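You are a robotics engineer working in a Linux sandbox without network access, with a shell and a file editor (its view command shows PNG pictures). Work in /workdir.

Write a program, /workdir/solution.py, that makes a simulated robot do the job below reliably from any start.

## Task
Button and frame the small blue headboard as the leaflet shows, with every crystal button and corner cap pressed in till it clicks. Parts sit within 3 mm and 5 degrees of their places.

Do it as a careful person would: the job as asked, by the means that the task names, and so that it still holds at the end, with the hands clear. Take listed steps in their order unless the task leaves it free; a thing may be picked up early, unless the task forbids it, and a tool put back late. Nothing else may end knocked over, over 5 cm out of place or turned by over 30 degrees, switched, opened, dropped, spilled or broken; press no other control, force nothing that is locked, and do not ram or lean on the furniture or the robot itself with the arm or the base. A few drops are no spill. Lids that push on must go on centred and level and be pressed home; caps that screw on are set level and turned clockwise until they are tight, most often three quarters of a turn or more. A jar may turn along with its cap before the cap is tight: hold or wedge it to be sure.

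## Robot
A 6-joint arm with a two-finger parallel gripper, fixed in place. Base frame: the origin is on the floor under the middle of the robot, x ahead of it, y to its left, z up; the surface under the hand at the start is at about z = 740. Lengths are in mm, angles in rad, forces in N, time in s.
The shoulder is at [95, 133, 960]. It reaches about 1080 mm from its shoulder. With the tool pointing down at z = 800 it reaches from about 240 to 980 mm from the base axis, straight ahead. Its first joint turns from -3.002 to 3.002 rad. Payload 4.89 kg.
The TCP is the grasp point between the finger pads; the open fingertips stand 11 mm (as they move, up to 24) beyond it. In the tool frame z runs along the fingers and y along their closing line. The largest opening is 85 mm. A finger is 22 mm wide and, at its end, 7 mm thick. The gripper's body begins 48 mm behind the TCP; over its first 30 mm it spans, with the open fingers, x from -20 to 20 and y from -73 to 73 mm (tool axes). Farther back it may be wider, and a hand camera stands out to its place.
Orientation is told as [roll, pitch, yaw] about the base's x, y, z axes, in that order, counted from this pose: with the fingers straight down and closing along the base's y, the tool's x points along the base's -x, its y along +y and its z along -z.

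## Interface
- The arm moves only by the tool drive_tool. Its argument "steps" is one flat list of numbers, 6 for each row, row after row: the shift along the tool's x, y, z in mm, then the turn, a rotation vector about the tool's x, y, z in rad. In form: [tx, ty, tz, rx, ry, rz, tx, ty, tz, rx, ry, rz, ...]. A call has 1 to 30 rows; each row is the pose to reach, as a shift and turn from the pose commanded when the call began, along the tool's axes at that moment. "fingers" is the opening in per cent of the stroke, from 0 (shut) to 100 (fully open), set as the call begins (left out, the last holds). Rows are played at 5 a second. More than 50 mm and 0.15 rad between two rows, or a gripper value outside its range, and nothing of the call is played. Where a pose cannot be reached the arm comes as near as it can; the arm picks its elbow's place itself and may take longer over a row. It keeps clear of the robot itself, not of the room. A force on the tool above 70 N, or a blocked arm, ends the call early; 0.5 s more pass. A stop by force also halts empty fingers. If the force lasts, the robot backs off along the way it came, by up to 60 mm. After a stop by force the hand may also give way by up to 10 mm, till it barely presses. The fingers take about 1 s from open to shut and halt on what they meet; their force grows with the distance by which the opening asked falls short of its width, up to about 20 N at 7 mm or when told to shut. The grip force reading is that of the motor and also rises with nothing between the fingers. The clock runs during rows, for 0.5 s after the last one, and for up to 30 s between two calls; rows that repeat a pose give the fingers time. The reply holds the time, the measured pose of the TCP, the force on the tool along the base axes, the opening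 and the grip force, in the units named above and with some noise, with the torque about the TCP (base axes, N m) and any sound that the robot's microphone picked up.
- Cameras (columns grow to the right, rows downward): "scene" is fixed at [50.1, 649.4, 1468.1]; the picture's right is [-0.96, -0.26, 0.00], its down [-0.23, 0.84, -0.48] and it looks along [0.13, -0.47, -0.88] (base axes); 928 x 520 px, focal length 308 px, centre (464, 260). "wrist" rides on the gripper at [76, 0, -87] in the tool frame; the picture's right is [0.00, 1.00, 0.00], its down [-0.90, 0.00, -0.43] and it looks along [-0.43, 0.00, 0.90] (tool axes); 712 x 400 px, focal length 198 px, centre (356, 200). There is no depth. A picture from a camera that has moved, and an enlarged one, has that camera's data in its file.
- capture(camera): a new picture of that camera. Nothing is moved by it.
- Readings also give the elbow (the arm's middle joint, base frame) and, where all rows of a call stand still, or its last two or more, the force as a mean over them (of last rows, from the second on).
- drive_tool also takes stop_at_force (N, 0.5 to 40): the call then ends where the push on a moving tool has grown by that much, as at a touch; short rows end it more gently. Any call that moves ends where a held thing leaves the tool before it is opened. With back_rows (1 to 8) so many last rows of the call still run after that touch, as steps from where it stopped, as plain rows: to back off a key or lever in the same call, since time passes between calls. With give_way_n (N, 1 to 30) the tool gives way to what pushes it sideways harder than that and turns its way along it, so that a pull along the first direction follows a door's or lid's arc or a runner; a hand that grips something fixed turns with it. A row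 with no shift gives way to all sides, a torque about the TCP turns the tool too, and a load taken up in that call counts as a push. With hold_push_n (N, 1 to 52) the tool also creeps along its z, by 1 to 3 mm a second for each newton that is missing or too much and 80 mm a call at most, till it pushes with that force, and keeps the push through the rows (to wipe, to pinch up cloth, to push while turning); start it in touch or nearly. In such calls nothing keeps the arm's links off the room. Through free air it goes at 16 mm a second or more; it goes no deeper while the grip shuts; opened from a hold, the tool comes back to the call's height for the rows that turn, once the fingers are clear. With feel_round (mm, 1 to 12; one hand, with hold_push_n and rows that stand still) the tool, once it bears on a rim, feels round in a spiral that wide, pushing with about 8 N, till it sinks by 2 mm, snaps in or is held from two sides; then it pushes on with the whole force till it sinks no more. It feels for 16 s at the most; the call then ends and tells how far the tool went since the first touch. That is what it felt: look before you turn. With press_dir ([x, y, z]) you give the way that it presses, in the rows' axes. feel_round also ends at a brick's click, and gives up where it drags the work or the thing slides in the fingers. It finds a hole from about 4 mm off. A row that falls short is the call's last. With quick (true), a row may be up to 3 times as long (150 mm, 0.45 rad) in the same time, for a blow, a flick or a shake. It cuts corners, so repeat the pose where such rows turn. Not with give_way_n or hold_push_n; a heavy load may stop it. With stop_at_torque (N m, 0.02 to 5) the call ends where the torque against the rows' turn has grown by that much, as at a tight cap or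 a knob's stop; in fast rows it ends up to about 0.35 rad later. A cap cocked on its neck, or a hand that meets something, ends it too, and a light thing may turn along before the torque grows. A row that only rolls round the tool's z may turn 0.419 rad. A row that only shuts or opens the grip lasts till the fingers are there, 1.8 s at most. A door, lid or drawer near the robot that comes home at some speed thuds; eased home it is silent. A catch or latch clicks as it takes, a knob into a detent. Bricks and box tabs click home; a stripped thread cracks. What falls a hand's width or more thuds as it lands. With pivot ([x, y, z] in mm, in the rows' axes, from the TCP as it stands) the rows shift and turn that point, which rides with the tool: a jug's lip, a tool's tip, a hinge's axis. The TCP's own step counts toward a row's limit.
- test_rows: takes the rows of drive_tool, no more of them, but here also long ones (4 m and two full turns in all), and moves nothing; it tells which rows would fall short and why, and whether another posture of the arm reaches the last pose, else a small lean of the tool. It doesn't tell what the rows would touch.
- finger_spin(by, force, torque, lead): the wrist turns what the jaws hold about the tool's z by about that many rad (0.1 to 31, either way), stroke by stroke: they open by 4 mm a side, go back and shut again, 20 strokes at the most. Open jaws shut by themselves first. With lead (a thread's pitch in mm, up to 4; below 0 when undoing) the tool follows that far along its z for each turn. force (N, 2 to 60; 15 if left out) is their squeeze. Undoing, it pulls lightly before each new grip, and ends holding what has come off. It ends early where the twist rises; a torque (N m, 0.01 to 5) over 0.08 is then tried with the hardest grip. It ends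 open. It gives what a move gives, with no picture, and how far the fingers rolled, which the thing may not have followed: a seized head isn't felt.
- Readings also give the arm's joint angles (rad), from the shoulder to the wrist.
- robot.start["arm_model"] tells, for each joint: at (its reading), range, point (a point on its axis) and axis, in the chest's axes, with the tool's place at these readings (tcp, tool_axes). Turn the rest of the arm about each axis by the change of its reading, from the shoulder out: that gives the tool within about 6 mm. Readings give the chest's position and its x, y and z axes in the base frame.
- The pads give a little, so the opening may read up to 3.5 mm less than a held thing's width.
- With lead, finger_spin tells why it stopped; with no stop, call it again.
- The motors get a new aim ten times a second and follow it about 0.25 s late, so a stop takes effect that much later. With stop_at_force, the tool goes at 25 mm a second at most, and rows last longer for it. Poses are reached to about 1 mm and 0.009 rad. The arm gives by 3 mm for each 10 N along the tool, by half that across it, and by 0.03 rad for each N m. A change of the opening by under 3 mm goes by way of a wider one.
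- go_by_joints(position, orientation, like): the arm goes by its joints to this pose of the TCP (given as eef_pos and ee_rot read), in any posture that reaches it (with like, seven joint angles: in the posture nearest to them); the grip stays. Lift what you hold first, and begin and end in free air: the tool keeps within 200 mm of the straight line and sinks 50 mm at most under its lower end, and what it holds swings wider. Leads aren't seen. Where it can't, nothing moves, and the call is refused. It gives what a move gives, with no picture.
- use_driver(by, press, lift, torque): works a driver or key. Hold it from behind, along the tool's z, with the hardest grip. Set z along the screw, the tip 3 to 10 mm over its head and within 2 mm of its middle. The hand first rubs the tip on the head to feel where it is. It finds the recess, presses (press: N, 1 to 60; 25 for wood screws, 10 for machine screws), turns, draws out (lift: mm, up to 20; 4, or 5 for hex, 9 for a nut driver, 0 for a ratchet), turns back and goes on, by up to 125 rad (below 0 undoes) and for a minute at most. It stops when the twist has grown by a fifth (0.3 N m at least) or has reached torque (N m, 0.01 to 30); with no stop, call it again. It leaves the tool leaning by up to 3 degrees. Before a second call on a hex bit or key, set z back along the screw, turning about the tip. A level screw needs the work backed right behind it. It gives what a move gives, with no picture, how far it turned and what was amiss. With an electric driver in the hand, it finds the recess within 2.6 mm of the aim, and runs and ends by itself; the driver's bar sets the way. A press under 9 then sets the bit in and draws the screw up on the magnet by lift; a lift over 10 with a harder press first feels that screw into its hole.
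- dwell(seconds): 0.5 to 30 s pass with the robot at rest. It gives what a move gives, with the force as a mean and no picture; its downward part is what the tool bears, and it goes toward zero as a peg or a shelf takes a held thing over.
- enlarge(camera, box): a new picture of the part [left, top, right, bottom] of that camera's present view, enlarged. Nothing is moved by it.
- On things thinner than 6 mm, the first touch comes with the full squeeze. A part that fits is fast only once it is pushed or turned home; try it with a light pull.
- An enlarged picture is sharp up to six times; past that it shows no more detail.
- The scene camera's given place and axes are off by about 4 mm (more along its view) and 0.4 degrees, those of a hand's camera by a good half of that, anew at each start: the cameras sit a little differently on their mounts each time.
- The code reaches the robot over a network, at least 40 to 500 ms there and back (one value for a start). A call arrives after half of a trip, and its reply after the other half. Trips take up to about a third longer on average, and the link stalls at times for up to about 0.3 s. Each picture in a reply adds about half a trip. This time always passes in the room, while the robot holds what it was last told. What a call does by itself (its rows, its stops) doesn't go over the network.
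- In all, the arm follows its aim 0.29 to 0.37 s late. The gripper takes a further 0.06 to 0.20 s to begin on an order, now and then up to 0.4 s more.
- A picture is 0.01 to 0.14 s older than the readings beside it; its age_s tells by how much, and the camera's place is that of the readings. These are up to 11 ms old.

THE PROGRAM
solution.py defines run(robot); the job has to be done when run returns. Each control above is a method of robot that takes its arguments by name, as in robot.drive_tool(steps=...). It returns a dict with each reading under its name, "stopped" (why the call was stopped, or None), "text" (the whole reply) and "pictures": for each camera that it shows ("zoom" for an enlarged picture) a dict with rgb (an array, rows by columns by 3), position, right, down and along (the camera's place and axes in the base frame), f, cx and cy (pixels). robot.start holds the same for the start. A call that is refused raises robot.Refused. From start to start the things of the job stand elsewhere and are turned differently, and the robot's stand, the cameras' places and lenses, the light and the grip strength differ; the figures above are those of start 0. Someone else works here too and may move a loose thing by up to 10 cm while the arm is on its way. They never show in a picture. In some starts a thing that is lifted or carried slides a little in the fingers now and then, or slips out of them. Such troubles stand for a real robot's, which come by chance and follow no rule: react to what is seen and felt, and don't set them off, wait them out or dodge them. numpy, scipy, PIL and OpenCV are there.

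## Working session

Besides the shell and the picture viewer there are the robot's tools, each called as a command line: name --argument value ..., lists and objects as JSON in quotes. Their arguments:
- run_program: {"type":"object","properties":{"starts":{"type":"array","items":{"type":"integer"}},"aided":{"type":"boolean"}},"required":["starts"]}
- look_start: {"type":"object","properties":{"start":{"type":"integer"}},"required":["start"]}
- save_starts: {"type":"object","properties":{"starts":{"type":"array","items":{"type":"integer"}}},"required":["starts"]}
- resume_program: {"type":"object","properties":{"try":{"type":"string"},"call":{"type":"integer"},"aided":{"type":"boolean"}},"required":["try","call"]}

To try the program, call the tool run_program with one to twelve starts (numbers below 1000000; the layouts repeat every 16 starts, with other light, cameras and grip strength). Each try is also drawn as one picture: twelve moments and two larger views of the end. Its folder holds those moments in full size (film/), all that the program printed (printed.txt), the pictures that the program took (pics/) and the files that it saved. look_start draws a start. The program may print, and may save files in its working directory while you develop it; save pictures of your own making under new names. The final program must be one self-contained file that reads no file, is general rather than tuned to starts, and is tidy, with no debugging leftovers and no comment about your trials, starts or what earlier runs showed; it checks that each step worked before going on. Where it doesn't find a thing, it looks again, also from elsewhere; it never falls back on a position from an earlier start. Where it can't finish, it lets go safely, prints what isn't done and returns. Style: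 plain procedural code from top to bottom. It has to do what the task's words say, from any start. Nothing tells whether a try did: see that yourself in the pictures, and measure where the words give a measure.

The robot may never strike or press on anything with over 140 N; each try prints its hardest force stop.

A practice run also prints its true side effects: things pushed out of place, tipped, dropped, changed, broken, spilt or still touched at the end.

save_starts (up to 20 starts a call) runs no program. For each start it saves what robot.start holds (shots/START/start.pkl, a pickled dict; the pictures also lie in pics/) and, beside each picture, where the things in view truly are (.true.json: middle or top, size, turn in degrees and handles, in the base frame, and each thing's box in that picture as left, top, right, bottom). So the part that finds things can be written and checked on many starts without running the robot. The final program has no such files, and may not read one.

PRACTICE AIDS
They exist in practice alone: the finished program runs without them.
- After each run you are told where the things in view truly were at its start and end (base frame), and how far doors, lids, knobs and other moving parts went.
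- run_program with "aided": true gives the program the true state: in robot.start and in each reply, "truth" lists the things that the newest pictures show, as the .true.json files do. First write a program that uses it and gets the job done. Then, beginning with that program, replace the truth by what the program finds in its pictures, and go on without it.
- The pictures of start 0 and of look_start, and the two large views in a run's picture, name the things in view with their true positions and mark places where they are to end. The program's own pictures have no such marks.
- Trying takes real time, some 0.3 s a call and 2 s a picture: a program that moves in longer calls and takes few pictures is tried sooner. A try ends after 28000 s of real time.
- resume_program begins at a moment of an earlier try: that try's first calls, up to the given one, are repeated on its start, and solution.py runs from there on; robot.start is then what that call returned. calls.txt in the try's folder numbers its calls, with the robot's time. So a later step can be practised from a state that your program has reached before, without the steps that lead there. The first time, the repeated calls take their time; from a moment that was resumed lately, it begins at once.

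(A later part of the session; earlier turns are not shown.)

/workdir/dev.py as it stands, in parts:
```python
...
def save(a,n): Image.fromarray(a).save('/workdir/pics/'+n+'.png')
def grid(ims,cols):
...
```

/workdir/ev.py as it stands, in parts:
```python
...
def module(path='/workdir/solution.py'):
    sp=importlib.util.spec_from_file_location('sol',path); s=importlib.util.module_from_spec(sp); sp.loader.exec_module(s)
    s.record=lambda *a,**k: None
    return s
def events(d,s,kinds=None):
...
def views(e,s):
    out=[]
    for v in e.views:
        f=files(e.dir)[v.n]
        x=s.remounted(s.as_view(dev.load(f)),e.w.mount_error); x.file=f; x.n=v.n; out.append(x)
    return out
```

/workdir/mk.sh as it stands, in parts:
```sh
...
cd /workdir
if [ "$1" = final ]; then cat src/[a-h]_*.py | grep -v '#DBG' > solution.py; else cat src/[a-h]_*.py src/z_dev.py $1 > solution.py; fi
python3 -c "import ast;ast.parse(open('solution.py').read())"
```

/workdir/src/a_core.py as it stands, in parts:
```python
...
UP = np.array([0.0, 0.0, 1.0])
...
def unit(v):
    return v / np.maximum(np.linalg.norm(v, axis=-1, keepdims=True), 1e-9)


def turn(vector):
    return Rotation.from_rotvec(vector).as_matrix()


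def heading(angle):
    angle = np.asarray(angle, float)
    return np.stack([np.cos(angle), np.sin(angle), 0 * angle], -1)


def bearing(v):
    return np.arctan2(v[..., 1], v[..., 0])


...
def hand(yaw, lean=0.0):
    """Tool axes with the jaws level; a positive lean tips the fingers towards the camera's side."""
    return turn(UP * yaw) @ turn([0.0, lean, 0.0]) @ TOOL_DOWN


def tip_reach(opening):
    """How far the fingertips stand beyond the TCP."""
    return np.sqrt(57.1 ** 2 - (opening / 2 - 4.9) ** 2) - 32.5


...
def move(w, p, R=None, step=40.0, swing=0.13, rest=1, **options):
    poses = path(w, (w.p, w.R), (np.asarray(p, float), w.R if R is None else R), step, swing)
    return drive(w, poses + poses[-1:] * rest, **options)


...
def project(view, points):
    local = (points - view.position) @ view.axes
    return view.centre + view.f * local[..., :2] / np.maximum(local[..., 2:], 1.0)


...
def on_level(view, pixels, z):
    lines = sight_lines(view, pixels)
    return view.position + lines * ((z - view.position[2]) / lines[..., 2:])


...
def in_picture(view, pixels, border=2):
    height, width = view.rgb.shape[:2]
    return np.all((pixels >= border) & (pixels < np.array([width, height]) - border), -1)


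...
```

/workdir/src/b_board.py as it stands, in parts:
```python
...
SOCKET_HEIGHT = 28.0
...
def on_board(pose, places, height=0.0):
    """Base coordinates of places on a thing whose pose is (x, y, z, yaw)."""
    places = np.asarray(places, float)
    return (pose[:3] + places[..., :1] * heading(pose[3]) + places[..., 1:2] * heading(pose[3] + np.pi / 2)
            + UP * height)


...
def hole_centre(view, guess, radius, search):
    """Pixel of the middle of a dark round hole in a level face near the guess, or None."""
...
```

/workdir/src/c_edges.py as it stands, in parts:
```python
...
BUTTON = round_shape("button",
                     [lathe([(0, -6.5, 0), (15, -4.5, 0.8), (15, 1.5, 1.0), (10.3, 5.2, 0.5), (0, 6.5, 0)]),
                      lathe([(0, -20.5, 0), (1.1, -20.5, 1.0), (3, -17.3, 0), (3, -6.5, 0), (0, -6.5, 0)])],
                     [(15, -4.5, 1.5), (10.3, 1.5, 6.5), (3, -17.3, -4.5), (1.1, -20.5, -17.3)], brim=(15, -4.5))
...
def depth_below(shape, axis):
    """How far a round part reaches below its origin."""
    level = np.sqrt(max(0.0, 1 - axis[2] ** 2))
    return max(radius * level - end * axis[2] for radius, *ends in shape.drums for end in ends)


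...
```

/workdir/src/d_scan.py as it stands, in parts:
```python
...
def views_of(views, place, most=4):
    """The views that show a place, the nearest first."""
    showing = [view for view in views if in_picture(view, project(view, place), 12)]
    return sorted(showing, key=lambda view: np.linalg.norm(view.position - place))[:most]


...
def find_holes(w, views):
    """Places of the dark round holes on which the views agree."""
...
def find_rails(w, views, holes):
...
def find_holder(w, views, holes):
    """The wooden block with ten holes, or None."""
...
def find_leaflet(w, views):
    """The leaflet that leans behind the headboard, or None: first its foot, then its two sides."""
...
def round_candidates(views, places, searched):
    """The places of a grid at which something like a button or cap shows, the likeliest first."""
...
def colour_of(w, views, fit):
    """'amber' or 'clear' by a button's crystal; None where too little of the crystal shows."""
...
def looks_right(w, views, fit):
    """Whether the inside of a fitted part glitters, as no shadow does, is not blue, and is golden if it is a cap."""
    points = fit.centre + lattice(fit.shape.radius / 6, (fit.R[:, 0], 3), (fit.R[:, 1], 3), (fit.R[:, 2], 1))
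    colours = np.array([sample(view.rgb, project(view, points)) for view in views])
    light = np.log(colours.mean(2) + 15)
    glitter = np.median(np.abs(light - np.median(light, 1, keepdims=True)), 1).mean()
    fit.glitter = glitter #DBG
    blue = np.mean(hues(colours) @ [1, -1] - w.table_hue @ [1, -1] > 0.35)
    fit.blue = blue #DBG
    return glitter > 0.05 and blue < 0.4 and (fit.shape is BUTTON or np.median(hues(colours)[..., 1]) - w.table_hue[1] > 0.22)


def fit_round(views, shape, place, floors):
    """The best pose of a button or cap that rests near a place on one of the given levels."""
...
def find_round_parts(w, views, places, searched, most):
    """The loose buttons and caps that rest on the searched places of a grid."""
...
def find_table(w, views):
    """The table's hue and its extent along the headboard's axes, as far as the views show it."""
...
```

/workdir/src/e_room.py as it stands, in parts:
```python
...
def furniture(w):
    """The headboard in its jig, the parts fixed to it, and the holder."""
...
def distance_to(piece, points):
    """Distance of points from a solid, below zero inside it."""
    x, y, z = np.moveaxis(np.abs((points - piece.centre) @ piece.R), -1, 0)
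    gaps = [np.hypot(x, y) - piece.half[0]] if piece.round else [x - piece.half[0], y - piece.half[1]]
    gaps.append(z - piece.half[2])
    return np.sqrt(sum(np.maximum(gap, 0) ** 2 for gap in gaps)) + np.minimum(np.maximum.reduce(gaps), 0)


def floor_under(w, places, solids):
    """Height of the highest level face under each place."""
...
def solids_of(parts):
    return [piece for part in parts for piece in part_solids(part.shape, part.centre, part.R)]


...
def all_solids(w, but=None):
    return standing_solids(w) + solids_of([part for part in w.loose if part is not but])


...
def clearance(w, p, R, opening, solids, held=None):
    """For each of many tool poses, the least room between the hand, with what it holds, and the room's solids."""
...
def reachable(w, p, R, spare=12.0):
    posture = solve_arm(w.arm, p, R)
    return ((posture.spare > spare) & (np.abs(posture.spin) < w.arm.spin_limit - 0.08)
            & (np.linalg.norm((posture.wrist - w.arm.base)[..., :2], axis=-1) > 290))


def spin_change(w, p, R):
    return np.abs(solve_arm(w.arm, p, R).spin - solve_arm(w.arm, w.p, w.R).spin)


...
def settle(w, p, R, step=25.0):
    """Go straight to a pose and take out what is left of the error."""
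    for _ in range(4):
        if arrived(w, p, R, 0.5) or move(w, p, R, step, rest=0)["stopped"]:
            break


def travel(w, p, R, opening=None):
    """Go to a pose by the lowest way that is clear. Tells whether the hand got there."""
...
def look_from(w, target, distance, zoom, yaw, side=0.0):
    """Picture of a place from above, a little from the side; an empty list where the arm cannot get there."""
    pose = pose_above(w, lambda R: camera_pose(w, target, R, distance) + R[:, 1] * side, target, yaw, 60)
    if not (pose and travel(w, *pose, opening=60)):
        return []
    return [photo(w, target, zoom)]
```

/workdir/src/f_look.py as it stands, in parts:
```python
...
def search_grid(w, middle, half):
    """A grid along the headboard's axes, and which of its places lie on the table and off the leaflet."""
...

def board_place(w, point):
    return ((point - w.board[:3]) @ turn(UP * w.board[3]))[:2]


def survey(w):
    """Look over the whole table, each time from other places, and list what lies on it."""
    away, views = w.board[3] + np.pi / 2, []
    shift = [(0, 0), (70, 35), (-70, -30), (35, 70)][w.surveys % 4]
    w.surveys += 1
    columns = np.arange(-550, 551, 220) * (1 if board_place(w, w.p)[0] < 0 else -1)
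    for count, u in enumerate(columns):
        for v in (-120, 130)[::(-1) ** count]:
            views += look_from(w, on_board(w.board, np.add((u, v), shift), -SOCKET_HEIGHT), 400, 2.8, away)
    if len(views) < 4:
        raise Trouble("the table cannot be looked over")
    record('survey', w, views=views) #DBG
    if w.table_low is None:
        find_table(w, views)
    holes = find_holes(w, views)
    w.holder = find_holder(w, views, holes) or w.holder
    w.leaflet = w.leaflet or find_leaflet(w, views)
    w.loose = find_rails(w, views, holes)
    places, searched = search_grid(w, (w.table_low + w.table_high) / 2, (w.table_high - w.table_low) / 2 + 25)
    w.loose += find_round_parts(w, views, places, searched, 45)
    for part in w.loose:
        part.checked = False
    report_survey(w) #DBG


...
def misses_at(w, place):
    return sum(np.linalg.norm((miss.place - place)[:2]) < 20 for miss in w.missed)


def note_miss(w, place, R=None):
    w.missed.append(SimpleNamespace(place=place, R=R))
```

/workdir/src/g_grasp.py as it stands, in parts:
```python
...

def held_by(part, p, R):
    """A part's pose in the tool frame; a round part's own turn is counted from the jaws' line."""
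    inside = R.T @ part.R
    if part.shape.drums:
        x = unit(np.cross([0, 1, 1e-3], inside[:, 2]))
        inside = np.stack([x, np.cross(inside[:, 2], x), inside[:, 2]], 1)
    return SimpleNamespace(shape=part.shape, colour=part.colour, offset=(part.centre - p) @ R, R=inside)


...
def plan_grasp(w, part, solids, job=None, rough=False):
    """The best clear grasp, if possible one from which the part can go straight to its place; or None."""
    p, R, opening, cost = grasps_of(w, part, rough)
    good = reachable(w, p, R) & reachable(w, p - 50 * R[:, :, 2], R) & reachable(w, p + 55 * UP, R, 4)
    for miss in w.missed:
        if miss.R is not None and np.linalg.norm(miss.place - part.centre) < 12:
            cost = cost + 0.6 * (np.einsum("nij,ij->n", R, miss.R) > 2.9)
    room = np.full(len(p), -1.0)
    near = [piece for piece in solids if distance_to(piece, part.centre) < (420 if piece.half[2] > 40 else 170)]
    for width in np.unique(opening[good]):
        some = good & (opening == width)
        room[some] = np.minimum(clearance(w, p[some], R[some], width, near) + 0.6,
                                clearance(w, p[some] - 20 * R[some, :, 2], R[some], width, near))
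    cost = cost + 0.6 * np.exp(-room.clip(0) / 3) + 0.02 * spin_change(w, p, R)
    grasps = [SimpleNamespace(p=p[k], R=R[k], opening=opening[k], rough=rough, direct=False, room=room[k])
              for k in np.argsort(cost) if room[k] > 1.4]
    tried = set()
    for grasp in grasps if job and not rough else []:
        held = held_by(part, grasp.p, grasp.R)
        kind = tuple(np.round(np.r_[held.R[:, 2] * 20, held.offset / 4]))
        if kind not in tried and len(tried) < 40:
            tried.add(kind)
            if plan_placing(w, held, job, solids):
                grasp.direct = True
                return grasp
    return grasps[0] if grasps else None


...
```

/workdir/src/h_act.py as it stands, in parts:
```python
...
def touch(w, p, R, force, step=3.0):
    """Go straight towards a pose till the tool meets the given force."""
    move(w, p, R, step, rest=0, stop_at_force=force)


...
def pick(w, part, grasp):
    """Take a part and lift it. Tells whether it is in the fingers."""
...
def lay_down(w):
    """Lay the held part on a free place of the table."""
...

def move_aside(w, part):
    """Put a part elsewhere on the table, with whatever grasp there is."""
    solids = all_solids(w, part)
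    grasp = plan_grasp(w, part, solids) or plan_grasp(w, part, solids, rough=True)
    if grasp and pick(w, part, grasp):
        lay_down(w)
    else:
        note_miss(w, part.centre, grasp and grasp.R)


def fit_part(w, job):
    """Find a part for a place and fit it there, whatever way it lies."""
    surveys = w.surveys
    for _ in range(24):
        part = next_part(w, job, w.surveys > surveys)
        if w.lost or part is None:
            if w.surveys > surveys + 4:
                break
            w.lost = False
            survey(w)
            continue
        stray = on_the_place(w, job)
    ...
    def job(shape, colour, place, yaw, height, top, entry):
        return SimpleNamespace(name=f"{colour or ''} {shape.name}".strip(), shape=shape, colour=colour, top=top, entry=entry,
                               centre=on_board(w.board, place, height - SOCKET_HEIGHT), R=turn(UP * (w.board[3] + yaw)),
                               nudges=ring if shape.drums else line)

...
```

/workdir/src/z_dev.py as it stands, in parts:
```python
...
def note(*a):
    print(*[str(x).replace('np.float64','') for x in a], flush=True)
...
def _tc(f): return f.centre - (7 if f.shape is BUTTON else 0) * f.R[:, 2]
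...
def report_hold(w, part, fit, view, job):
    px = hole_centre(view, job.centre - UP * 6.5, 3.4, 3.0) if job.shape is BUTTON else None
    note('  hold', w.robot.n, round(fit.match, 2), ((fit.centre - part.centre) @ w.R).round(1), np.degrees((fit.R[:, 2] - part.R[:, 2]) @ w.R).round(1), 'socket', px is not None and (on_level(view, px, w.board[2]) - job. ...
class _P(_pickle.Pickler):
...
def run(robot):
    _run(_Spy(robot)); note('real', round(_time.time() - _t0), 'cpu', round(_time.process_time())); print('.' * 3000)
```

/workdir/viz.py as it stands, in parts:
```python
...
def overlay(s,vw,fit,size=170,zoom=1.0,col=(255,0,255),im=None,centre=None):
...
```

View /workdir/pics/q1.png

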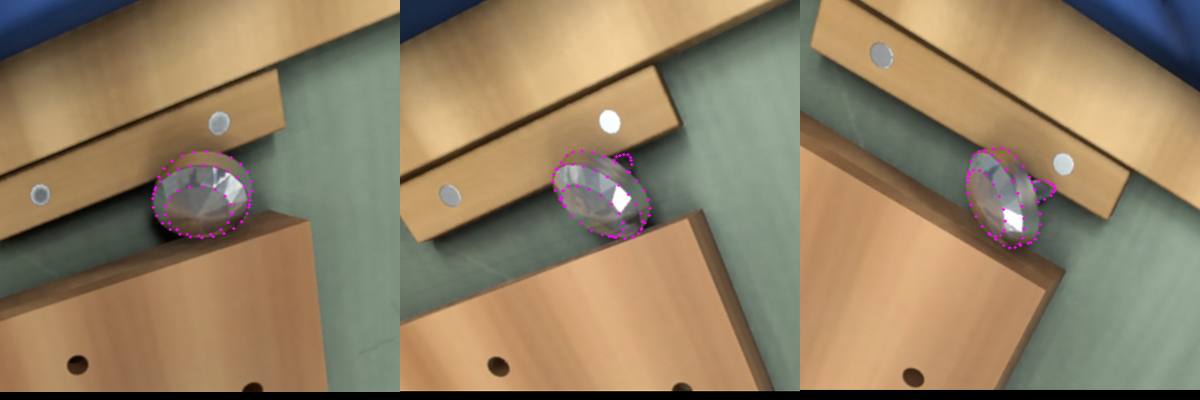

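```bash
cd /workdir && cat > lg.py <<'EOF'
import sys,re
# print only jobs that did not go the plain way
for d in sys.argv[1:]:
    print('=====',d)
    t=open(d+'/printed.txt').read().replace('.'*3000,'')
    jobs=re.split(r'(?m)^(?=JOB)',t)
    def short(j):
        out=[]
        for l in j.split('\n'):
            if re.match(r'    \S+ \[.* g\d',l):
                if not ('WRONG' in l or ('FALSE' in l and not re.search(r'cap .* m(0\.[89]|1)',l))): continue
                l=re.sub(r' f0.00','',l)
            if l.startswith('  down') and 'False' in l: continue
            if l.startswith('  hover') and float(l.split()[1])>0.5: continue
            if l.startswith('  seated') and float(l.split()[1])>0.7: continue
            if l.startswith('  press') and re.search(r'height -?0\.',l) and l.endswith('True True'): continue
            l=re.sub(r' +',' ',l).replace('[ ','[')
            if l.startswith(' grip'): l=l.split('[')[0]
            if l.strip(): out.append(l[:170])
        return '\n'.join(out)
    print(short(jobs[0][jobs[0].find('SURVEY'):]))
    for j in jobs[1:]:
        n=lambda k: len(re.findall(k,j))
        if n('  grasp')>1 or n('  insert')!=1 or n('  press')!=1 or n('SURVEY|WRONG|SLIP|HEARD|STOP|travel|NOT |Not fin')or n('sink')>1 or n(r'  down.*True'): print(short(j))
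EOF
python3 lg.py runs/011_start2 runs/011_start6
```

```text
===== runs/011_start2
SURVEY call 36 table [-595. -230.] [595. 315.] holder [-335. 48.] leaflet [-39. 189.]
 cap [-343 -133] t0 m0.74 FALSE g0.31 b0.00
 clbut [-201 -12] t39 m0.37 WRONG(clear t128 [3.5 -2.7 -7.3]) g0.11 b0.00
 clbut [-68 -57] t37 m0.36 FALSE g0.08 b0.32
 clbut [-612 -177] t2 m0.34 FALSE g0.07 b0.00
 clbut [66 -56] t54 m0.32 FALSE g0.09 b0.36
 ambut [-155 118] t50 m0.31 FALSE g0.15 b0.00
JOB 3 amber button 221.3
 look 141 [-155. 118.] clbut [-206 126] t0 m0.61 e[-0.9 -0.8 -0.5]
SURVEY call 165 table [-595. -230.] [595. 315.] holder [-335. 48.] leaflet [-39. 189.]
 ?but [-199 -13] t142 m0.43 WRONG(clear t128 [-3.2 0.3 1.6]) g0.09 b0.00
 clbut [-71 -56] t50 m0.33 FALSE g0.09 b0.34
 clbut [67 -57] t42 m0.32 FALSE g0.10 b0.35
 look 169 [-205. 47.] ambut [-203 47] t0 m0.80 e[-1.2 -1. -0.5]
 grasp ('direct', 'lean 0 T 0 open 42 room 7.6')
 grip 29.7 
 hold 188 0.83 [-0. -0.8 0. ] [1.4 -2.2 0.1] socket [0.4 0.5] [0 -55] t2 m0.83 e[-0.3 -0.8 0.4]
 insert (0, 0) height 3.2 stop 3.0 [2.9 2.7 0.3] False False lean 3.0
JOB 9 clear button 603.7
 look 399 [-71. -56.] 
 look 405 [-199. -13.] ?but [-195 -12] t127 m0.61 e[-0.5 -0.7 -0.7]
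 grasp ('aside', 'lean 51 T 78 open 42 room 2.1')
 grip 30.2 
 lay [-271. -130.] tilt 50.0 lean 28.0
 look 434 [-256. -131.] clbut [-257 -132] t50 m0.58 e[-0.7 -0.8 0.4]
 grasp ('direct', 'lean 29 T 20 open 42 room 5.7')
 grip 28.9 
 hold 450 0.88 [0.1 1.5 0.1] [-0.6 0. -0.2] socket False [-67 -57] t0 m0.88 e[-1.1 -0.7 0.3]
 insert (0, 0) height 4.0 stop 4.0 [-0.2 -0.1 -0.7] False False lean 20.0
JOB 13 short rail 855.4
 look 568 [309. -13.] sho [309 -13] t0 m0.84 e[-0.8 -0.7 -0.3]
 grasp ('direct', 'lean 0 T 0 open 40 room 13.9')
 grip 28.2 
 sink 14.3 [-0. -0.5 14. ] [-2.5 -3. -0.7]
 insert (0, 0) height 18.0 stop 4.0 [-2.5 -3. -0.7] True False lean 0.0
 sink 13.6 [-1.1 -1.5 13.5] [-3.2 -2.4 -0.1]
 insert (1.3, 0) height 17.5 stop 4.0 [-3.2 -2.4 -0.1] True False lean 0.0
 insert (-1.3, 0) height 4.5 stop 4.0 [0. 1.1 0.5] False False lean 0.0
 press 8 height -0.3 [0. 0.9 0.1] True False
===== runs/011_start6
SURVEY call 36 table [-595. -225.] [595. 290.] holder [-336. 45.] leaflet [1. 215.]
 clbut [-471 111] t45 m0.46 WRONG(clear t50 [-3.6 10.7 0.9]) g0.10 b0.00
 clbut [-68 -56] t46 m0.36 FALSE g0.08 b0.32
 ?but [595 -215] t92 m0.33 FALSE g0.32 b0.00
 clbut [0 -56] t43 m0.31 FALSE g0.10 b0.38
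 clbut [66 -56] t54 m0.31 FALSE g0.09 b0.36
JOB 3 amber button 266.9
 look 148 [-0. -56.] 
 look 154 [-275. 155.] cap [-318 168] t0 m1.09 FALSE | ambut [-275 155] t89 m0.68 e[0.5 0.7 0.5] | ?but [-222 175] t172 m0.33 WRONG(clear t0 [-7.1 11.7 -0.6])
 grasp ('aside', 'lean 15 T 74 open 42 room 3.5')
 hover 0.03 [-2. 1. -1.]
 look 166 [-275. 155.] cap [-318 168] t0 m1.12 FALSE
 look 172 [595. -215.] 
 look 178 [-222. 175.] clbut [-208 172] t0 m0.70 e[0.3 0.2 0. ]
SURVEY call 202 table [-595. -225.] [595. 290.] holder [-336. 46.] leaflet [1. 215.]
 clbut [-481 -154] t0 m0.73 WRONG(clear t0 [1.2 1.3 4. ]) g0.20 b0.00
 clbut [-514 -105] t0 m0.63 WRONG(clear t0 [0.4 1.2 -4. ]) g0.29 b0.00
 ?but [-471 112] t139 m0.40 WRONG(clear t50 [0.2 2.4 4.9]) g0.16 b0.00
 clbut [-70 -55] t45 m0.33 FALSE g0.10 b0.33
 clbut [-610 175] t42 m0.33 FALSE g0.06 b0.00
 clbut [67 -56] t37 m0.33 FALSE g0.09 b0.34
 look 206 [-481. -154.] clbut [-480 -155] t0 m0.68 e[1.2 0.8 0. ]
 look 210 [-412. -75.] clbut [-412 -75] t0 m0.71 e[0.5 0.9 0. ]
 look 214 [-138. 176.] clbut [-138 175] t0 m0.74 e[0.7 0.5 0. ]
 look 218 [-514. -105.] clbut [-513 -105] t0 m0.72 e[0.9 0.2 0. ] | ?but [-500 -154] t177 m0.38 FALSE
 look 222 [-208. 173.] clbut [-207 172] t0 m0.73 e[0.4 0.1 0. ] | ?but [-152 180] t168 m0.35 WRONG(clear t0 [-5. 13.3 -0.1])
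 look 228 [-276. 237.] cap [-262 260] t0 m0.83 e[1.6 1.4 -1. ] | ?but [-275 237] t180 m0.75 e[1.4 0.8 -2. ]
 grasp ('aside', 'lean 59 T 120 open 42 room 1.6')
 grip 29.6 
 lay [-313. -135.] tilt 70.0 lean 50.0
 look 257 [-295. -124.] ?but [-308 -130] t168 m0.49 WRONG(amber t49 [0.9 0. 4.9])
 grasp ('aside', 'lean 50 T 118 open 42 room 3.0')
 hover 0.32 [1.6 0. 0.8]
 grip 23.0 
 lay [-333. -135.] tilt 70.0 lean 49.0
 look 288 [-315. -124.] ambut [-319 -129] t92 m0.67 e[0.2 -0.7 -0.7]
 grasp ('direct', 'lean 55 T 37 open 42 room 3.1')
 grip 29.8 
 hold 307 0.75 [-0.8 -0. 0.6] [1.1 2.2 -0.8] socket [0.3 -0.2] [-1 -57] t2 m0.75 e[-0.7 0.4 -0.8]
 insert (0, 0) height 5.9 stop 6.0 [-3.2 -0.4 1.6] False False lean 36.0
JOB 9 clear button 933.6
 look 507 [-70. -55.] 
 look 513 [-610. 175.] 
 look 519 [-471. 112.] clbut [-471 111] t42 m0.50 e[-0.1 1.7 0.4]
 grasp ('direct', 'lean 20 T 22 open 42 room 7.5')
 grip 29.4 
 hold 538 0.52 [2. -0. -3.1] [2.8 -4.5 -0.9] socket [0.7 0.5] [-67 -58] t5 m0.52 WRONG(clear t7 [-1.6 -3.9 7.3])
 sink 8.6 [-1.3 0.1 5.6] [-3.3 -1.4 -1. ]
 sink 5.6 [-1.4 -0.2 5.1] [-3.8 -1.3 0.2]
 insert (0, 0) height 13.1 stop 8.0 [-3.8 -1.3 0.2] True False lean 20.0
 hold 548 0.43 [4.5 -0.1 -9.8] [1.3 3.7 -0.6] socket [0.9 0.3] [-65 -62] t4 m0.43 FALSE
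 lay [-262. -127.] tilt 0.0 lean 18.0
 look 560 [-255. -125.] clbut [-270 -130] t28 m0.46 WRONG(clear t49 [-4.8 5.4 1.4])
 grasp ('direct', 'lean 20 T 8 open 42 room 10.0')
 hover 0.08 [1.3 0. 0.7]
 look 572 [-270. -130.] clbut [-271 -130] t50 m0.68 e[1. 0.7 -0.1]
 grasp ('direct', 'lean 29 T 20 open 42 room 4.6')
 grip 29.8 
 hold 589 0.7 [-0.7 -1.1 -0.1] [1.4 0. -0.5] socket [0.6 0.6] [-69 -55] t1 m0.70 e[1. 0.7 0.2]
 insert (0, 0) height 4.6 stop 4.0 [0.6 3.3 1.8] False False lean 19.0
JOB 15 cap 1388.6
 look 775 [-262. 260.] cap [-262 260] t0 m1.08 e[1.6 1.4 -1. ]
 grasp None
 look 779 [-262. 260.] cap [-262 259] t0 m1.05 e[1.1 0.9 1.5]
 grasp ('direct', 'lean 15 T 15 open 34 room 3.7')
 grip 21.7 
 hold 798 0.84 [1.2 1.1 0.1] [0.5 1.9 -0.1] socket False [155 -110] t2 m0.84 e[0.5 1.1 0.4]
 insert (0, 0) height 1.7 stop 0.0 [0. 0.1 2.5] False False lean 15.0
JOB 16 cap 1466.7
SURVEY call 837 table [-595. -225.] [595. 290.] holder [-335. 46.] leaflet [1. 215.]
 ?but [597 -218] t114 m0.34 FALSE g0.15 b0.00
 ?but [-182 42] t144 m0.33 FALSE g0.20 b0.00
 look 841 [-191. -197.] cap [-190 -197] t0 m1.06 FALSE
 grasp ('direct', 'lean 0 T 0 open 34 room 3.8')
 grip 21.7 
 hold 857 0.84 [0.3 -0. -0.9] [-1. 2. 0.] socket False [153 113] t2 m0.84 FALSE
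 insert (0, 0) height 1.7 stop 0.0 [1.7 -1.9 4.4] False False lean 2.0
 press 14 height -1.0 [-0.4 -0.8 0.8] True True
```

```bash
cd /workdir && python3 lg.py runs/011_start8 runs/011_start10 runs/011_start7 | grep -v "FALSE g"
```

```text
===== runs/011_start8
SURVEY call 36 table [-595. -230.] [595. 335.] holder [-335. 44.] leaflet [-86. 225.]
JOB 4 clear button 340.2
 look 189 [-253. -170.] cap [-305 -191] t0 m1.13 e[0.7 0.9 1.5] | clbut [-253 -170] t0 m0.76 e[0.1 0.2 0.5]
 grasp ('direct', 'lean 0 T 0 open 42 room 17.8')
 hover 0.03 [3.4 -2.3 1.7]
 look 199 [-508. -117.] clbut [-508 -117] t0 m0.77 e[0.5 1.2 0.5] | ?but [-526 -116] t151 m0.40 FALSE
 grasp ('direct', 'lean 0 T 0 open 42 room 12.4')
 grip 29.6 
 hold 213 0.74 [1.3 -0. -0.5] [-0.9 0.7 0. ] socket [0.1 0.1] [65 55] t1 m0.74 e[0.1 1.7 1.9]
 insert (0, 0) height 2.5 stop 2.0 [-0.8 2.6 1.6] False False lean 1.0
JOB 8 clear button 613.1
 look 355 [66. -57.] 
 look 361 [-495. 32.] ?but [-495 32] t180 m0.73 e[0.4 0.8 0. ]
 grasp ('aside', 'lean 59 T 120 open 42 room 3.1')
 grip 29.8 
 lay [-356. -125.] tilt 70.0 lean 50.0
 look 392 [-373. -130.] clbut [-365 -126] t50 m0.79 e[0.4 1. -0.1]
 grasp ('direct', 'lean 29 T 20 open 42 room 4.7')
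 grip 29.3 
 hold 411 0.7 [0.8 0.1 -0.1] [-0.1 0. 0. ] socket [-0.1 0.1] [67 -55] t0 m0.70 e[-0.2 -0.5 0.4]
 insert (0, 0) height 2.2 stop 3.0 [-0.8 -1.6 0.4] False False lean 21.0
JOB 9 clear button 751.1
 look 430 [-466. -180.] 
 look 436 [-526. -116.] 
SURVEY call 460 table [-595. -230.] [595. 335.] holder [-335. 45.] leaflet [-86. 225.]
 look 466 [-69. -57.] 
 look 472 [-195. -109.] ?but [-195 -110] t180 m0.81 e[0.2 1. 0. ]
 grasp ('aside', 'lean 59 T 120 open 42 room 3.1')
 grip 30.1 
 lay [-275. -130.] tilt 70.0 lean 50.0
 look 503 [-255. -130.] clbut [-264 -129] t50 m0.72 e[-0.7 1.4 -0.1]
 grasp ('direct', 'lean 29 T 20 open 42 room 4.7')
 grip 29.8 
 hold 517 0.84 [-0.3 -0.6 -0.9] [-0.6 -0.7 -0.2] socket [3.3 -0.5] [-68 -55] t0 m0.84 e[0.1 0.5 1. ]
 insert (0, 0) height 5.3 stop 5.0 [0. 0.8 -0.4] False False lean 20.0
JOB 16 cap 1316.1
SURVEY call 765 table [-595. -230.] [595. 335.] holder [-335. 45.] leaflet [-86. 225.]
 look 769 [-26. -192.] cap [-26 -193] t0 m1.09 FALSE
 grasp ('direct', 'lean 4 T 4 open 34 room 3.5')
 grip 22.2 
 hold 785 0.85 [0.1 0.6 -0.3] [4.1 1. -0.2] socket False [156 109] t4 m0.85 FALSE
 lay [286. -110.] tilt 0.0 lean 1.0
 look 797 [-306. -191.] cap [-305 -190] t0 m1.10 e[0.8 1.2 1. ]
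 grasp ('direct', 'lean 4 T 4 open 34 room 3.5')
 grip 21.7 
 hold 817 0.85 [0.5 -1. 0.7] [-0.5 2. -0. ] socket False [155 113] t2 m0.85 e[-0.6 0.9 -0.4]
 sink 5.4 [-0.1 0.9 1.1] [-4.7 1.9 3.2]
 insert (0, 0) height 1.1 stop 0.0 [-4.7 1.9 3.2] False False lean 5.0
===== runs/011_start10
SURVEY call 36 table [-595. -230.] [595. 305.] holder [-335. 45.] leaflet [28. 223.]
JOB 3 amber button 288.6
 look 146 [0. -57.] 
 look 152 [-493. 3.] cap [-493 -35] t0 m1.08 e[-1.2 0.3 1. ] | ?but [-493 3] t180 m0.85 e[-1.2 0.3 0. ]
 grasp ('aside', 'lean 55 T 125 open 42 room 2.2')
 grip 29.9 
 lay [-298. -125.] tilt 90.0 lean 35.0
 look 179 [-315. -131.] ambut [-315 -135] t89 m0.68 e[-0.7 0.1 0. ]
 grasp ('direct', 'lean 59 T 29 open 42 room 3.0')
 grip 29.4 
 hold 194 0.74 [-0.2 1.3 2.6] [-1.9 1.5 1.2] socket [-0.3 0.7] [-1 -55] t2 m0.74 e[-1.1 0.7 -1.1]
 sink 6.9 [-0.2 0.3 0.5] [-2.1 3. 1.7]
 insert (0, 0) height 4.6 stop 4.0 [-2.1 3. 1.7] False False lean 32.0
JOB 5 clear button 499.8
 look 252 [-394. 155.] clbut [-394 155] t0 m0.81 e[-1.5 0.3 -0.5] | cap [-360 203] t180 m0.64 WRONG(corner t0 [-6. 0.4 2.5])
 grasp ('direct', 'lean 0 T 0 open 42 room 16.7')
 grip 29.5 
 hold 270 0.83 [0.4 0.7 0. ] [0.6 0. 0. ] socket [0.3 0.1] [-70 55] t0 m0.83 e[-1.3 0.6 -0.4]
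 insert (0, 0) height 4.9 stop 2.0 [-0.1 -1. -0.1] True False lean 1.0
===== runs/011_start7
SURVEY call 36 table [-595. -225.] [595. 295.] holder [-335. 46.] leaflet [-0. 214.]
 cap [-334 -190] t0 m0.80 WRONG(corner t0 [1.7 0. 5.5]) g0.30 b0.00
JOB 3 amber button 239.5
 look 153 [-0. -58.] 
 look 159 [-613. 199.] 
SURVEY call 183 table [-595. -225.] [595. 295.] holder [-335. 46.] leaflet [-0. 214.]
 look 187 [-502. 26.] ambut [-502 25] t0 m0.72 e[1. -0.2 0.5]
 grasp ('direct', 'lean 0 T 0 open 42 room 18.1')
 grip 29.6 
 hold 206 0.74 [-1.9 -0. 2.6] [1.5 -3. 0.1] socket [-0.2 0.3] [1 -55] t3 m0.74 e[2.2 0.1 -1.5]
 insert (0, 0) height 0.9 stop 0.0 [1.9 0.5 0.8] False False lean 3.0
JOB 9 clear button 678.9
 look 434 [-67. -56.] 
 look 440 [-607. 197.] 
SURVEY call 464 table [-595. -225.] [595. 295.] holder [-335. 46.] leaflet [-0. 214.]
 look 470 [-67. -55.] 
 look 474 [-364. -181.] cap [-334 -191] t0 m1.02 e[1.2 -0.5 1. ] | clbut [-363 -181] t0 m0.78 e[1. -0.7 0. ] | cap [-387 -176] t0 m0.77 FALSE
 grasp ('direct', 'lean 0 T 0 open 42 room 15.3')
 grip 29.8 
 hold 493 0.77 [-0.6 -0.9 0.6] [-0. -3. 0.1] socket [0.9 0.2] [-71 -53] t3 m0.77 e[0.8 -1. -0.6]
 insert (0, 0) height 2.0 stop 2.0 [2.2 2. 0.4] False False lean 3.0
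JOB 10 long rail 833.3
 look 511 [505. 9.] lon [505 9] t0 m0.95 e[1.5 -0.3 -0.1]
 grasp ('direct', 'lean 9 T 9 open 40 room 12.0')
 grip 28.3 
 sink 23.6 [0.7 0.4 7.2] [-2.4 -0.2 -1.3]
 sink 7.2 [0.9 0.3 0. ] [-4.6 -1.4 1.5]
 insert (0, 0) height 5.0 stop 5.0 [-4.6 -1.4 1.5] False False lean 10.0
 press 8 height -0.6 [0.3 -0.9 0.7] True False
```

```bash
cd /workdir && grep -l "left the tool" runs/*/printed.txt; grep -B6 -A3 "left the tool" runs/00*/printed.txt | cut -c1-200 | head -40; cat > q2.py <<'EOF'
import ev, dev, viz, numpy as np, sys, time, glob
s=ev.module()
s.report_survey=lambda w:None
import copy
for d in sys.argv[1:]:
  for e in list(ev.events(d,s,['survey']))[:1]:
    V=ev.views(e,s); w=e.w
    t0=time.time()
    if w.table_low is None: s.find_table(w,V)
    holes=s.find_holes(w,V); w.holder=s.find_holder(w,V,holes) or w.holder; w.leaflet=w.leaflet or s.find_leaflet(w,V); w.loose=s.find_rails(w,V,holes)
    t1=time.time()
    places, searched = s.search_grid(w, (w.table_low + w.table_high) / 2, (w.table_high - w.table_low) / 2 + 25)
    solids = s.furniture(w) + s.solids_of(w.loose)
    pl=np.dstack([places[..., :2], s.floor_under(w, places, solids)])
    C=s.round_candidates(V,pl,searched)
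    t2=time.time()
    F=s.find_round_parts(w,V,places,searched,45)
    print(d,len(V),'cands',len(C),'t',round(t1-t0,1),round(t2-t1,1),round(time.time()-t2,1))
    for t in e.truth:
        if 'crystal' in t['name'] or 'cap' in t['name']:
            c=np.array(t['centre']); f=min(F,key=lambda f:np.linalg.norm(s._tc(f)-c))
            k=np.linalg.norm((C-c)[:,:2],axis=1); 
            if np.linalg.norm(s._tc(f)-c)>8:
                near=s.views_of(V,c,3)
                g=s.fit_round(near,s.BUTTON if 'crystal' in t['name'] else s.CAP,C[k.argmin()] if k.min()<10 else c,[w.table]); ok=s.looks_right(w,near,g)
                print('  MISSED',t['name'],s.board_place(w,c).round(),t['tilt'],'cand',k.argmin(),k.min().round(1),'views',len(near),'fit',round(g.match,2),round(g.glitter,3),g.blue,ok)
                dev.save(dev.grid([viz.overlay(s,v,g,160,3.0) for v in near],3),'miss_%s_%d'%(d.split('start')[1],c[0]))
EOF
python3 q2.py runs/011_start{2,6,7} > o0 2>&1 & python3 q2.py runs/011_start{4,8,10} > o1 2>&1; wait; cat o0 o1
```

```text
runs/006_start3/printed.txt
runs/006_start3/printed.txt-heard: snap
runs/006_start3/printed.txt-stopped in row 9: the force on the tool changed by as much as was asked; the commanded pose now lies on the row's line, as far along as the tool got dict_keys(['stopped', '
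runs/006_start3/printed.txt-[('amber crystal button', [699.0, 345.0, 768.0], 97.0, 0, [754.0, 781.0])]
runs/006_start3/printed.txt-settled [-0.8   0.5   0.03]
runs/006_start3/printed.txt-settled [-0.9  -0.5  -0.47]
runs/006_start3/printed.txt-grip [909.   46.6 769.5] [0.  0.3 0. ] 27.9 ['mean force: [-0.1, 0.07, 0.37]']
runs/006_start3/printed.txt:lifted [910.4  47.2 857.8] [ 0.1 -1.  -0.7] 0.1 ['stopped in row 6: the held thing left the tool; the commanded pose is ']
runs/006_start3/printed.txt-settled [-0.3   0.02 -0.4 ]
runs/006_start3/printed.txt-down [582.9 227.8 821.3] [ 0.9 -0.1 -0.2] 0.1 []
runs/006_start3/printed.txt-down [583.5 228.6 819.3] [0.  0.3 0.1] 0.1 []
/workdir/solution.py:444: RuntimeWarning: divide by zero encountered in scalar divide
  evidence=(found.max() - 0.2 * whole) / len(views))
runs/011_start2 12 cands 82 t 10.0 13.6 45.7
  MISSED clear crystal button [-201.  -11.] 128 cand 19 9.3 views 2 fit 0.36 0.142 0.0 True
  MISSED amber crystal button [-203.   48.] 0 cand 50 28.1 views 2 fit 0.7 0.272 0.0 True
runs/011_start6 12 cands 114 t 9.2 22.5 58.2
  MISSED clear crystal button [-465.  109.] 50 cand 11 7.4 views 2 fit 0.46 0.095 0.0 True
runs/011_start7 12 cands 95 t 18.1 19.4 48.4
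Traceback (most recent call last):
  File "/workdir/q2.py", line 25, in <module>
    g=s.fit_round(near,s.BUTTON if 'crystal' in t['name'] else s.CAP,C[k.argmin()] if k.min()<10 else c,[w.table]); ok=s.looks_right(w,near,g)
                                                                                                                       ~~~~~~~~~~~~~^^^^^^^^^^
  File "/workdir/solution.py", line 677, in looks_right
    light = np.log(colours.mean(2) + 15)
                   ~~~~~~~~~~~~^^^
numpy.exceptions.AxisError: axis 2 is out of bounds for array of dimension 1
runs/011_start4 12 cands 107 t 7.4 15.7 52.9
  MISSED clear crystal button [-195.  -21.] 42 cand 49 1.5 views 2 fit 0.3 0.117 0.0 True
runs/011_start8 12 cands 112 t 13.2 24.1 60.3
runs/011_start10 12 cands 99 t 14.1 18.6 47.0
  MISSED amber crystal button [-492.    4.] 180 cand 2 38.9 views 2 fit 0.7 0.226 0.0 True
```

```bash
cd /workdir && cat > q3.py <<'EOF'
import ev, dev, viz, numpy as np, sys, cv2
s=ev.module()
ims=[]
for d in ['runs/011_start7','runs/011_start8']:
  e=next(ev.events(d,s,['survey'])); V=ev.views(e,s); w=e.w
  grid=np.dstack(np.meshgrid(np.arange(-650.,650,2.5),np.arange(350.,-280,-2.5)))
  P=s.on_board(w.board,grid,-28)
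  n=sum(s.in_picture(v,s.project(v,P),12).astype(int) for v in V)
  im=cv2.applyColorMap((n*50).clip(0,255).astype(np.uint8),cv2.COLORMAP_JET)[...,::-1].copy()
  cv2.rectangle(im,(22,int((350-300)/2.5)),(498,int((350+230)/2.5)),(255,255,255),1)
  ims.append(im)
dev.save(dev.grid(ims,2),'q3')
for d in ['runs/011_start%d'%k for k in (2,6,7,8,10)]:
  out=[]
  for e in ev.events(d,s,['seated']):
    if e.job.shape is s.BUTTON:
      V=ev.views(e,s); e.job.centre=e.job.centre+[0,0,1.5]; s.looks_right(e.w,V,e.job); out.append((round(e.job.blue,2),round(e.job.glitter,2),(s.colour_of(e.w,V,e.job) or '?')[0]))
  print(d,' '.join('%.2f/%.2f%s'%o for o in out))
EOF
python3 q3.py
```

```text
runs/011_start2 0.00/0.17a 0.00/0.17a 0.00/0.18a 0.00/0.14a 0.00/0.19c 0.00/0.16c 0.00/0.14c 0.03/0.22c 0.00/0.23c 0.00/0.11c
runs/011_start6 0.00/0.20a 0.00/0.12a 0.00/0.23a 0.00/0.16a 0.00/0.15c 0.00/0.21c 0.00/0.21c 0.00/0.16c 0.00/0.25c 0.00/0.07c
runs/011_start7 0.00/0.12a 0.00/0.15a 0.00/0.22a 0.00/0.21a 0.00/0.19c 0.00/0.11c 0.00/0.14c 0.00/0.20c 0.00/0.16c 0.00/0.10c
runs/011_start8 0.00/0.21a 0.00/0.15a 0.00/0.13a 0.00/0.12a 0.00/0.19c 0.00/0.17c 0.00/0.15c 0.00/0.12c 0.00/0.10c 0.00/0.11c
runs/011_start10 0.00/0.38a 0.00/0.16a 0.00/0.15a 0.00/0.12a 0.00/0.23c 0.00/0.14c 0.00/0.16c 0.00/0.16c 0.00/0.16c 0.00/0.11c
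```

View /workdir/pics/q3.png

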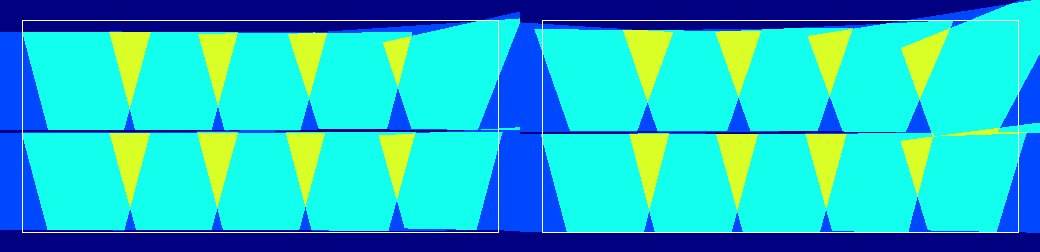

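```bash
cd /workdir && cat > sub.py <<'EOF'
def sub(f, a, b):
    f='/workdir/src/'+f; s=open(f).read(); assert s.count(a)==1, (f,a,s.count(a)); open(f,'w').write(s.replace(a,b))
EOF
python3 - <<'EOF'
from sub import sub
sub('d_scan.py','blue < 0.4','blue < 0.22')
sub('f_look.py','''    columns = np.arange(-550, 551, 220) * (1 if board_place(w, w.p)[0] < 0 else -1)
    for count, u in enumerate(columns):
        for v in (-120, 130)[::(-1) ** count]:
            views += look_from(w, on_board(w.board, np.add((u, v), shift), -SOCKET_HEIGHT), 400, 2.8, away)
''','''    sweep = 1 if board_place(w, w.p)[0] < 0 else -1
    for v, columns in ((-150, np.arange(-520, 521, 208)), (15, np.arange(520, -521, -260)), (175, np.arange(-520, 521, 208))):
        for u in columns * sweep:
            views += look_from(w, on_board(w.board, np.add((u, v), shift), -SOCKET_HEIGHT), 400, 2.7, away)
''')
sub('f_look.py','[(0, 0), (70, 35), (-70, -30), (35, 70)]','[(0, 0), (70, 35), (-70, -20), (35, 70)]')
open('src/g_grasp.py','a').write('''

def plan_push(w, part):
    """A level stroke of the shut fingers that slides a round part from a tight place into the open; or None."""
    solids = [piece for piece in all_solids(w, part) if distance_to(piece, part.centre) < (420 if piece.half[2] > 40 else 220)]
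    floor = max(w.table, part.centre[2] - depth_below(part.shape, part.R[:, 2]))
    radius, strokes = part.shape.radius, []
    for way in heading(w.board[3] + np.arange(48) * np.pi / 24):
        track = part.centre + way * np.arange(0, 131, 10)[:, None]
        free = np.min([distance_to(piece, track - UP * 4) for piece in solids], 0)
        inside = np.all((board_place(w, track) > w.table_low + 70) & (board_place(w, track) < w.table_high - 40), 1)
        ends = (free > radius + 22) & inside & ~np.maximum.accumulate(free < min(free[0], radius) - 3)
        ends[:2] = False
        for yaw in bearing(way) + np.arange(4) * np.pi / 2 if ends.any() else []:
            for side, height in np.ndindex(5, 4):
                tips = np.r_[part.centre[:2], floor + 3 + 3.5 * height] + np.cross(UP, way) * 3 * (side - 2)
                along = np.linspace(-radius - 18, 10 * ends.argmax() - radius - 10, 6)[:, None]
                strokes.append((tips + way * along + UP * tip_reach(0), hand(yaw), track[ends.argmax()],
                                0.1 * ends.argmax() + 0.15 * height + 0.1 * abs(side - 2)))
    if not strokes:
        return None
    p, R, ends, cost = map(np.array, zip(*strokes))
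    room = np.min([clearance(w, p[:, k], R, 0, solids) for k in range(6)], 0)
    good = (room > 1.5) & reachable(w, p[:, 0] + UP * 50, R) & reachable(w, p[:, -1], R)
    cost = cost + np.exp(-room.clip(0) / 3) + 0.02 * spin_change(w, p[:, 0], R)
    for miss in w.missed:
        if miss.R is not None and np.linalg.norm(miss.place - part.centre) < 12:
            cost = cost + 0.6 * (np.einsum("nij,ij->n", R, miss.R) > 2.9)
    k = np.where(good, cost, np.inf).argmin()
    return SimpleNamespace(start=p[k, 0], goal=p[k, -1], R=R[k], end=ends[k]) if good.any() else None
''')
sub('g_grasp.py','''    good = reachable(w, p, R) & reachable(w, p - 50 * R[:, :, 2], R) & reachable(w, p + 55 * UP, R, 4)
    for miss in w.missed:
        if miss.R is not None and np.linalg.norm(miss.place - part.centre) < 12:
            cost = cost + 0.6 * (np.einsum("nij,ij->n", R, miss.R) > 2.9)
''','''    good = reachable(w, p, R) & reachable(w, p - 50 * R[:, :, 2], R) & reachable(w, p + 55 * UP, R, 4)
    cost = cost + 0.6 * failures(w, part, R)
''')
sub('g_grasp.py','''    cost = cost + np.exp(-room.clip(0) / 3) + 0.02 * spin_change(w, p[:, 0], R)
    for miss in w.missed:
        if miss.R is not None and np.linalg.norm(miss.place - part.centre) < 12:
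            cost = cost + 0.6 * (np.einsum("nij,ij->n", R, miss.R) > 2.9)
''','''    cost = cost + np.exp(-room.clip(0) / 3) + 0.02 * spin_change(w, p[:, 0], R) + 0.6 * failures(w, part, R)
''')
sub('g_grasp.py','''def held_by(part, p, R):''','''def failures(w, part, R):
    """For each of many tool turns, how often one like it has failed on this part."""
    return sum(np.einsum("nij,ij->n", R, miss.R) > 2.9 for miss in w.missed
               if miss.R is not None and np.linalg.norm(miss.place - part.centre) < 12)


def held_by(part, p, R):''')
sub('f_look.py','''def board_place(w, point):
    return ((point - w.board[:3]) @ turn(UP * w.board[3]))[:2]''','''def board_place(w, points):
    return ((points - w.board[:3]) @ turn(UP * w.board[3]))[..., :2]''')
sub('h_act.py','''def move_aside(w, part):
    """Put a part elsewhere on the table, with whatever grasp there is."""
    solids = all_solids(w, part)
    grasp = plan_grasp(w, part, solids) or plan_grasp(w, part, solids, rough=True)
    if grasp and pick(w, part, grasp):
        lay_down(w)
    else:
        note_miss(w, part.centre, grasp and grasp.R)
''','''def push_out(w, part, stroke):
    """Slide a part along with the shut fingers."""
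    note_miss(w, part.centre, stroke.R)
    if not travel(w, stroke.start + UP * 50, stroke.R, 0):
        return
    settle(w, stroke.start + UP * 34, stroke.R)
    touch(w, stroke.start, stroke.R, 4, 4.0)
    note('  push', board_place(w, stroke.start).round(), board_place(w, stroke.goal).round(), (w.p - stroke.start).round(1), bool(w.reply['stopped'])) #DBG
    if not w.reply["stopped"]:
        touch(w, stroke.goal, stroke.R, 7, 4.0)
        note('  pushed', (w.p - stroke.goal).round(1), bool(w.reply['stopped'])) #DBG
        way = unit(stroke.goal - stroke.start)
        part.centre = part.centre + way * max(0, (w.p - part.centre) @ way + part.shape.radius + 10)
        move(w, w.p - way * 4, stroke.R)
    move(w, w.p + UP * 50, stroke.R, step=12)


def move_aside(w, part):
    """Put a part elsewhere on the table, with whatever grasp there is, or else push it into the open."""
    solids = all_solids(w, part)
    grasp = plan_grasp(w, part, solids) or plan_grasp(w, part, solids, rough=True)
    stroke = plan_push(w, part) if part.shape.drums and (not grasp or misses_at(w, part.centre) % 3 == 2) else None
    if stroke:
        push_out(w, part, stroke)
    elif grasp and pick(w, part, grasp):
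        lay_down(w)
    else:
        note_miss(w, part.centre, grasp and grasp.R)
''')
sub('g_grasp.py','''hand(yaw), track[ends.argmax()],
''','''hand(yaw),
''')
sub('g_grasp.py','p, R, ends, cost = map','p, R, cost = map')
sub('g_grasp.py',', R=R[k], end=ends[k])',', R=R[k])')
sub('h_act.py','for _ in range(24):','for _ in range(40):')
sub('z_dev.py',"""    px = hole_centre(view, job.centre - UP * 6.5, 3.4, 3.0) if job.shape is BUTTON else None
""","")
sub('z_dev.py',""" 'socket', px is not None and (on_level(view, px, w.board[2]) - job.centre)[:2].round(1),""","")
sub('z_dev.py',"print('.' * 3000)","print(' ' * 3000 + 'end')")
EOF
sed -i "s/replace('.'\*3000,'')/replace('.'*3000,'').replace(' '*3000,'')/" lg.py
./mk.sh; cat > q1.py <<'EOF'
import ev, dev, viz, numpy as np, time
s=ev.module()
E=[e for e in ev.events('runs/011_start4',s,['look']) if e.n in (448,454,466)]
for e in E:
    t=time.time(); k=s.plan_push(e.w,e.part); print(time.time()-t, k and (s.board_place(e.w,k.start),s.board_place(e.w,k.goal),k.start[2]-s.tip_reach(0), k.R[:,1]@s.turn(s.UP*e.w.board[3])))
EOF
python3 q1.py
```

```text
0.35935091972351074 (array([-188.9422556,   14.4957504]), array([-199.12329859,  -62.83694879]), np.float64(753.5491626637169), array([-0.13052619, -0.99144486,  0.        ]))
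0.37276434898376465 (array([-188.9422556,   14.4957504]), array([-199.12329859,  -62.83694879]), np.float64(753.5484832967719), array([0.13052619, 0.99144486, 0.        ]))
0.35766029357910156 (array([-188.53549265,   14.47610791]), array([-198.71653564,  -62.85659128]), np.float64(753.5515144410327), array([-0.13052619, -0.99144486,  0.        ]))
```

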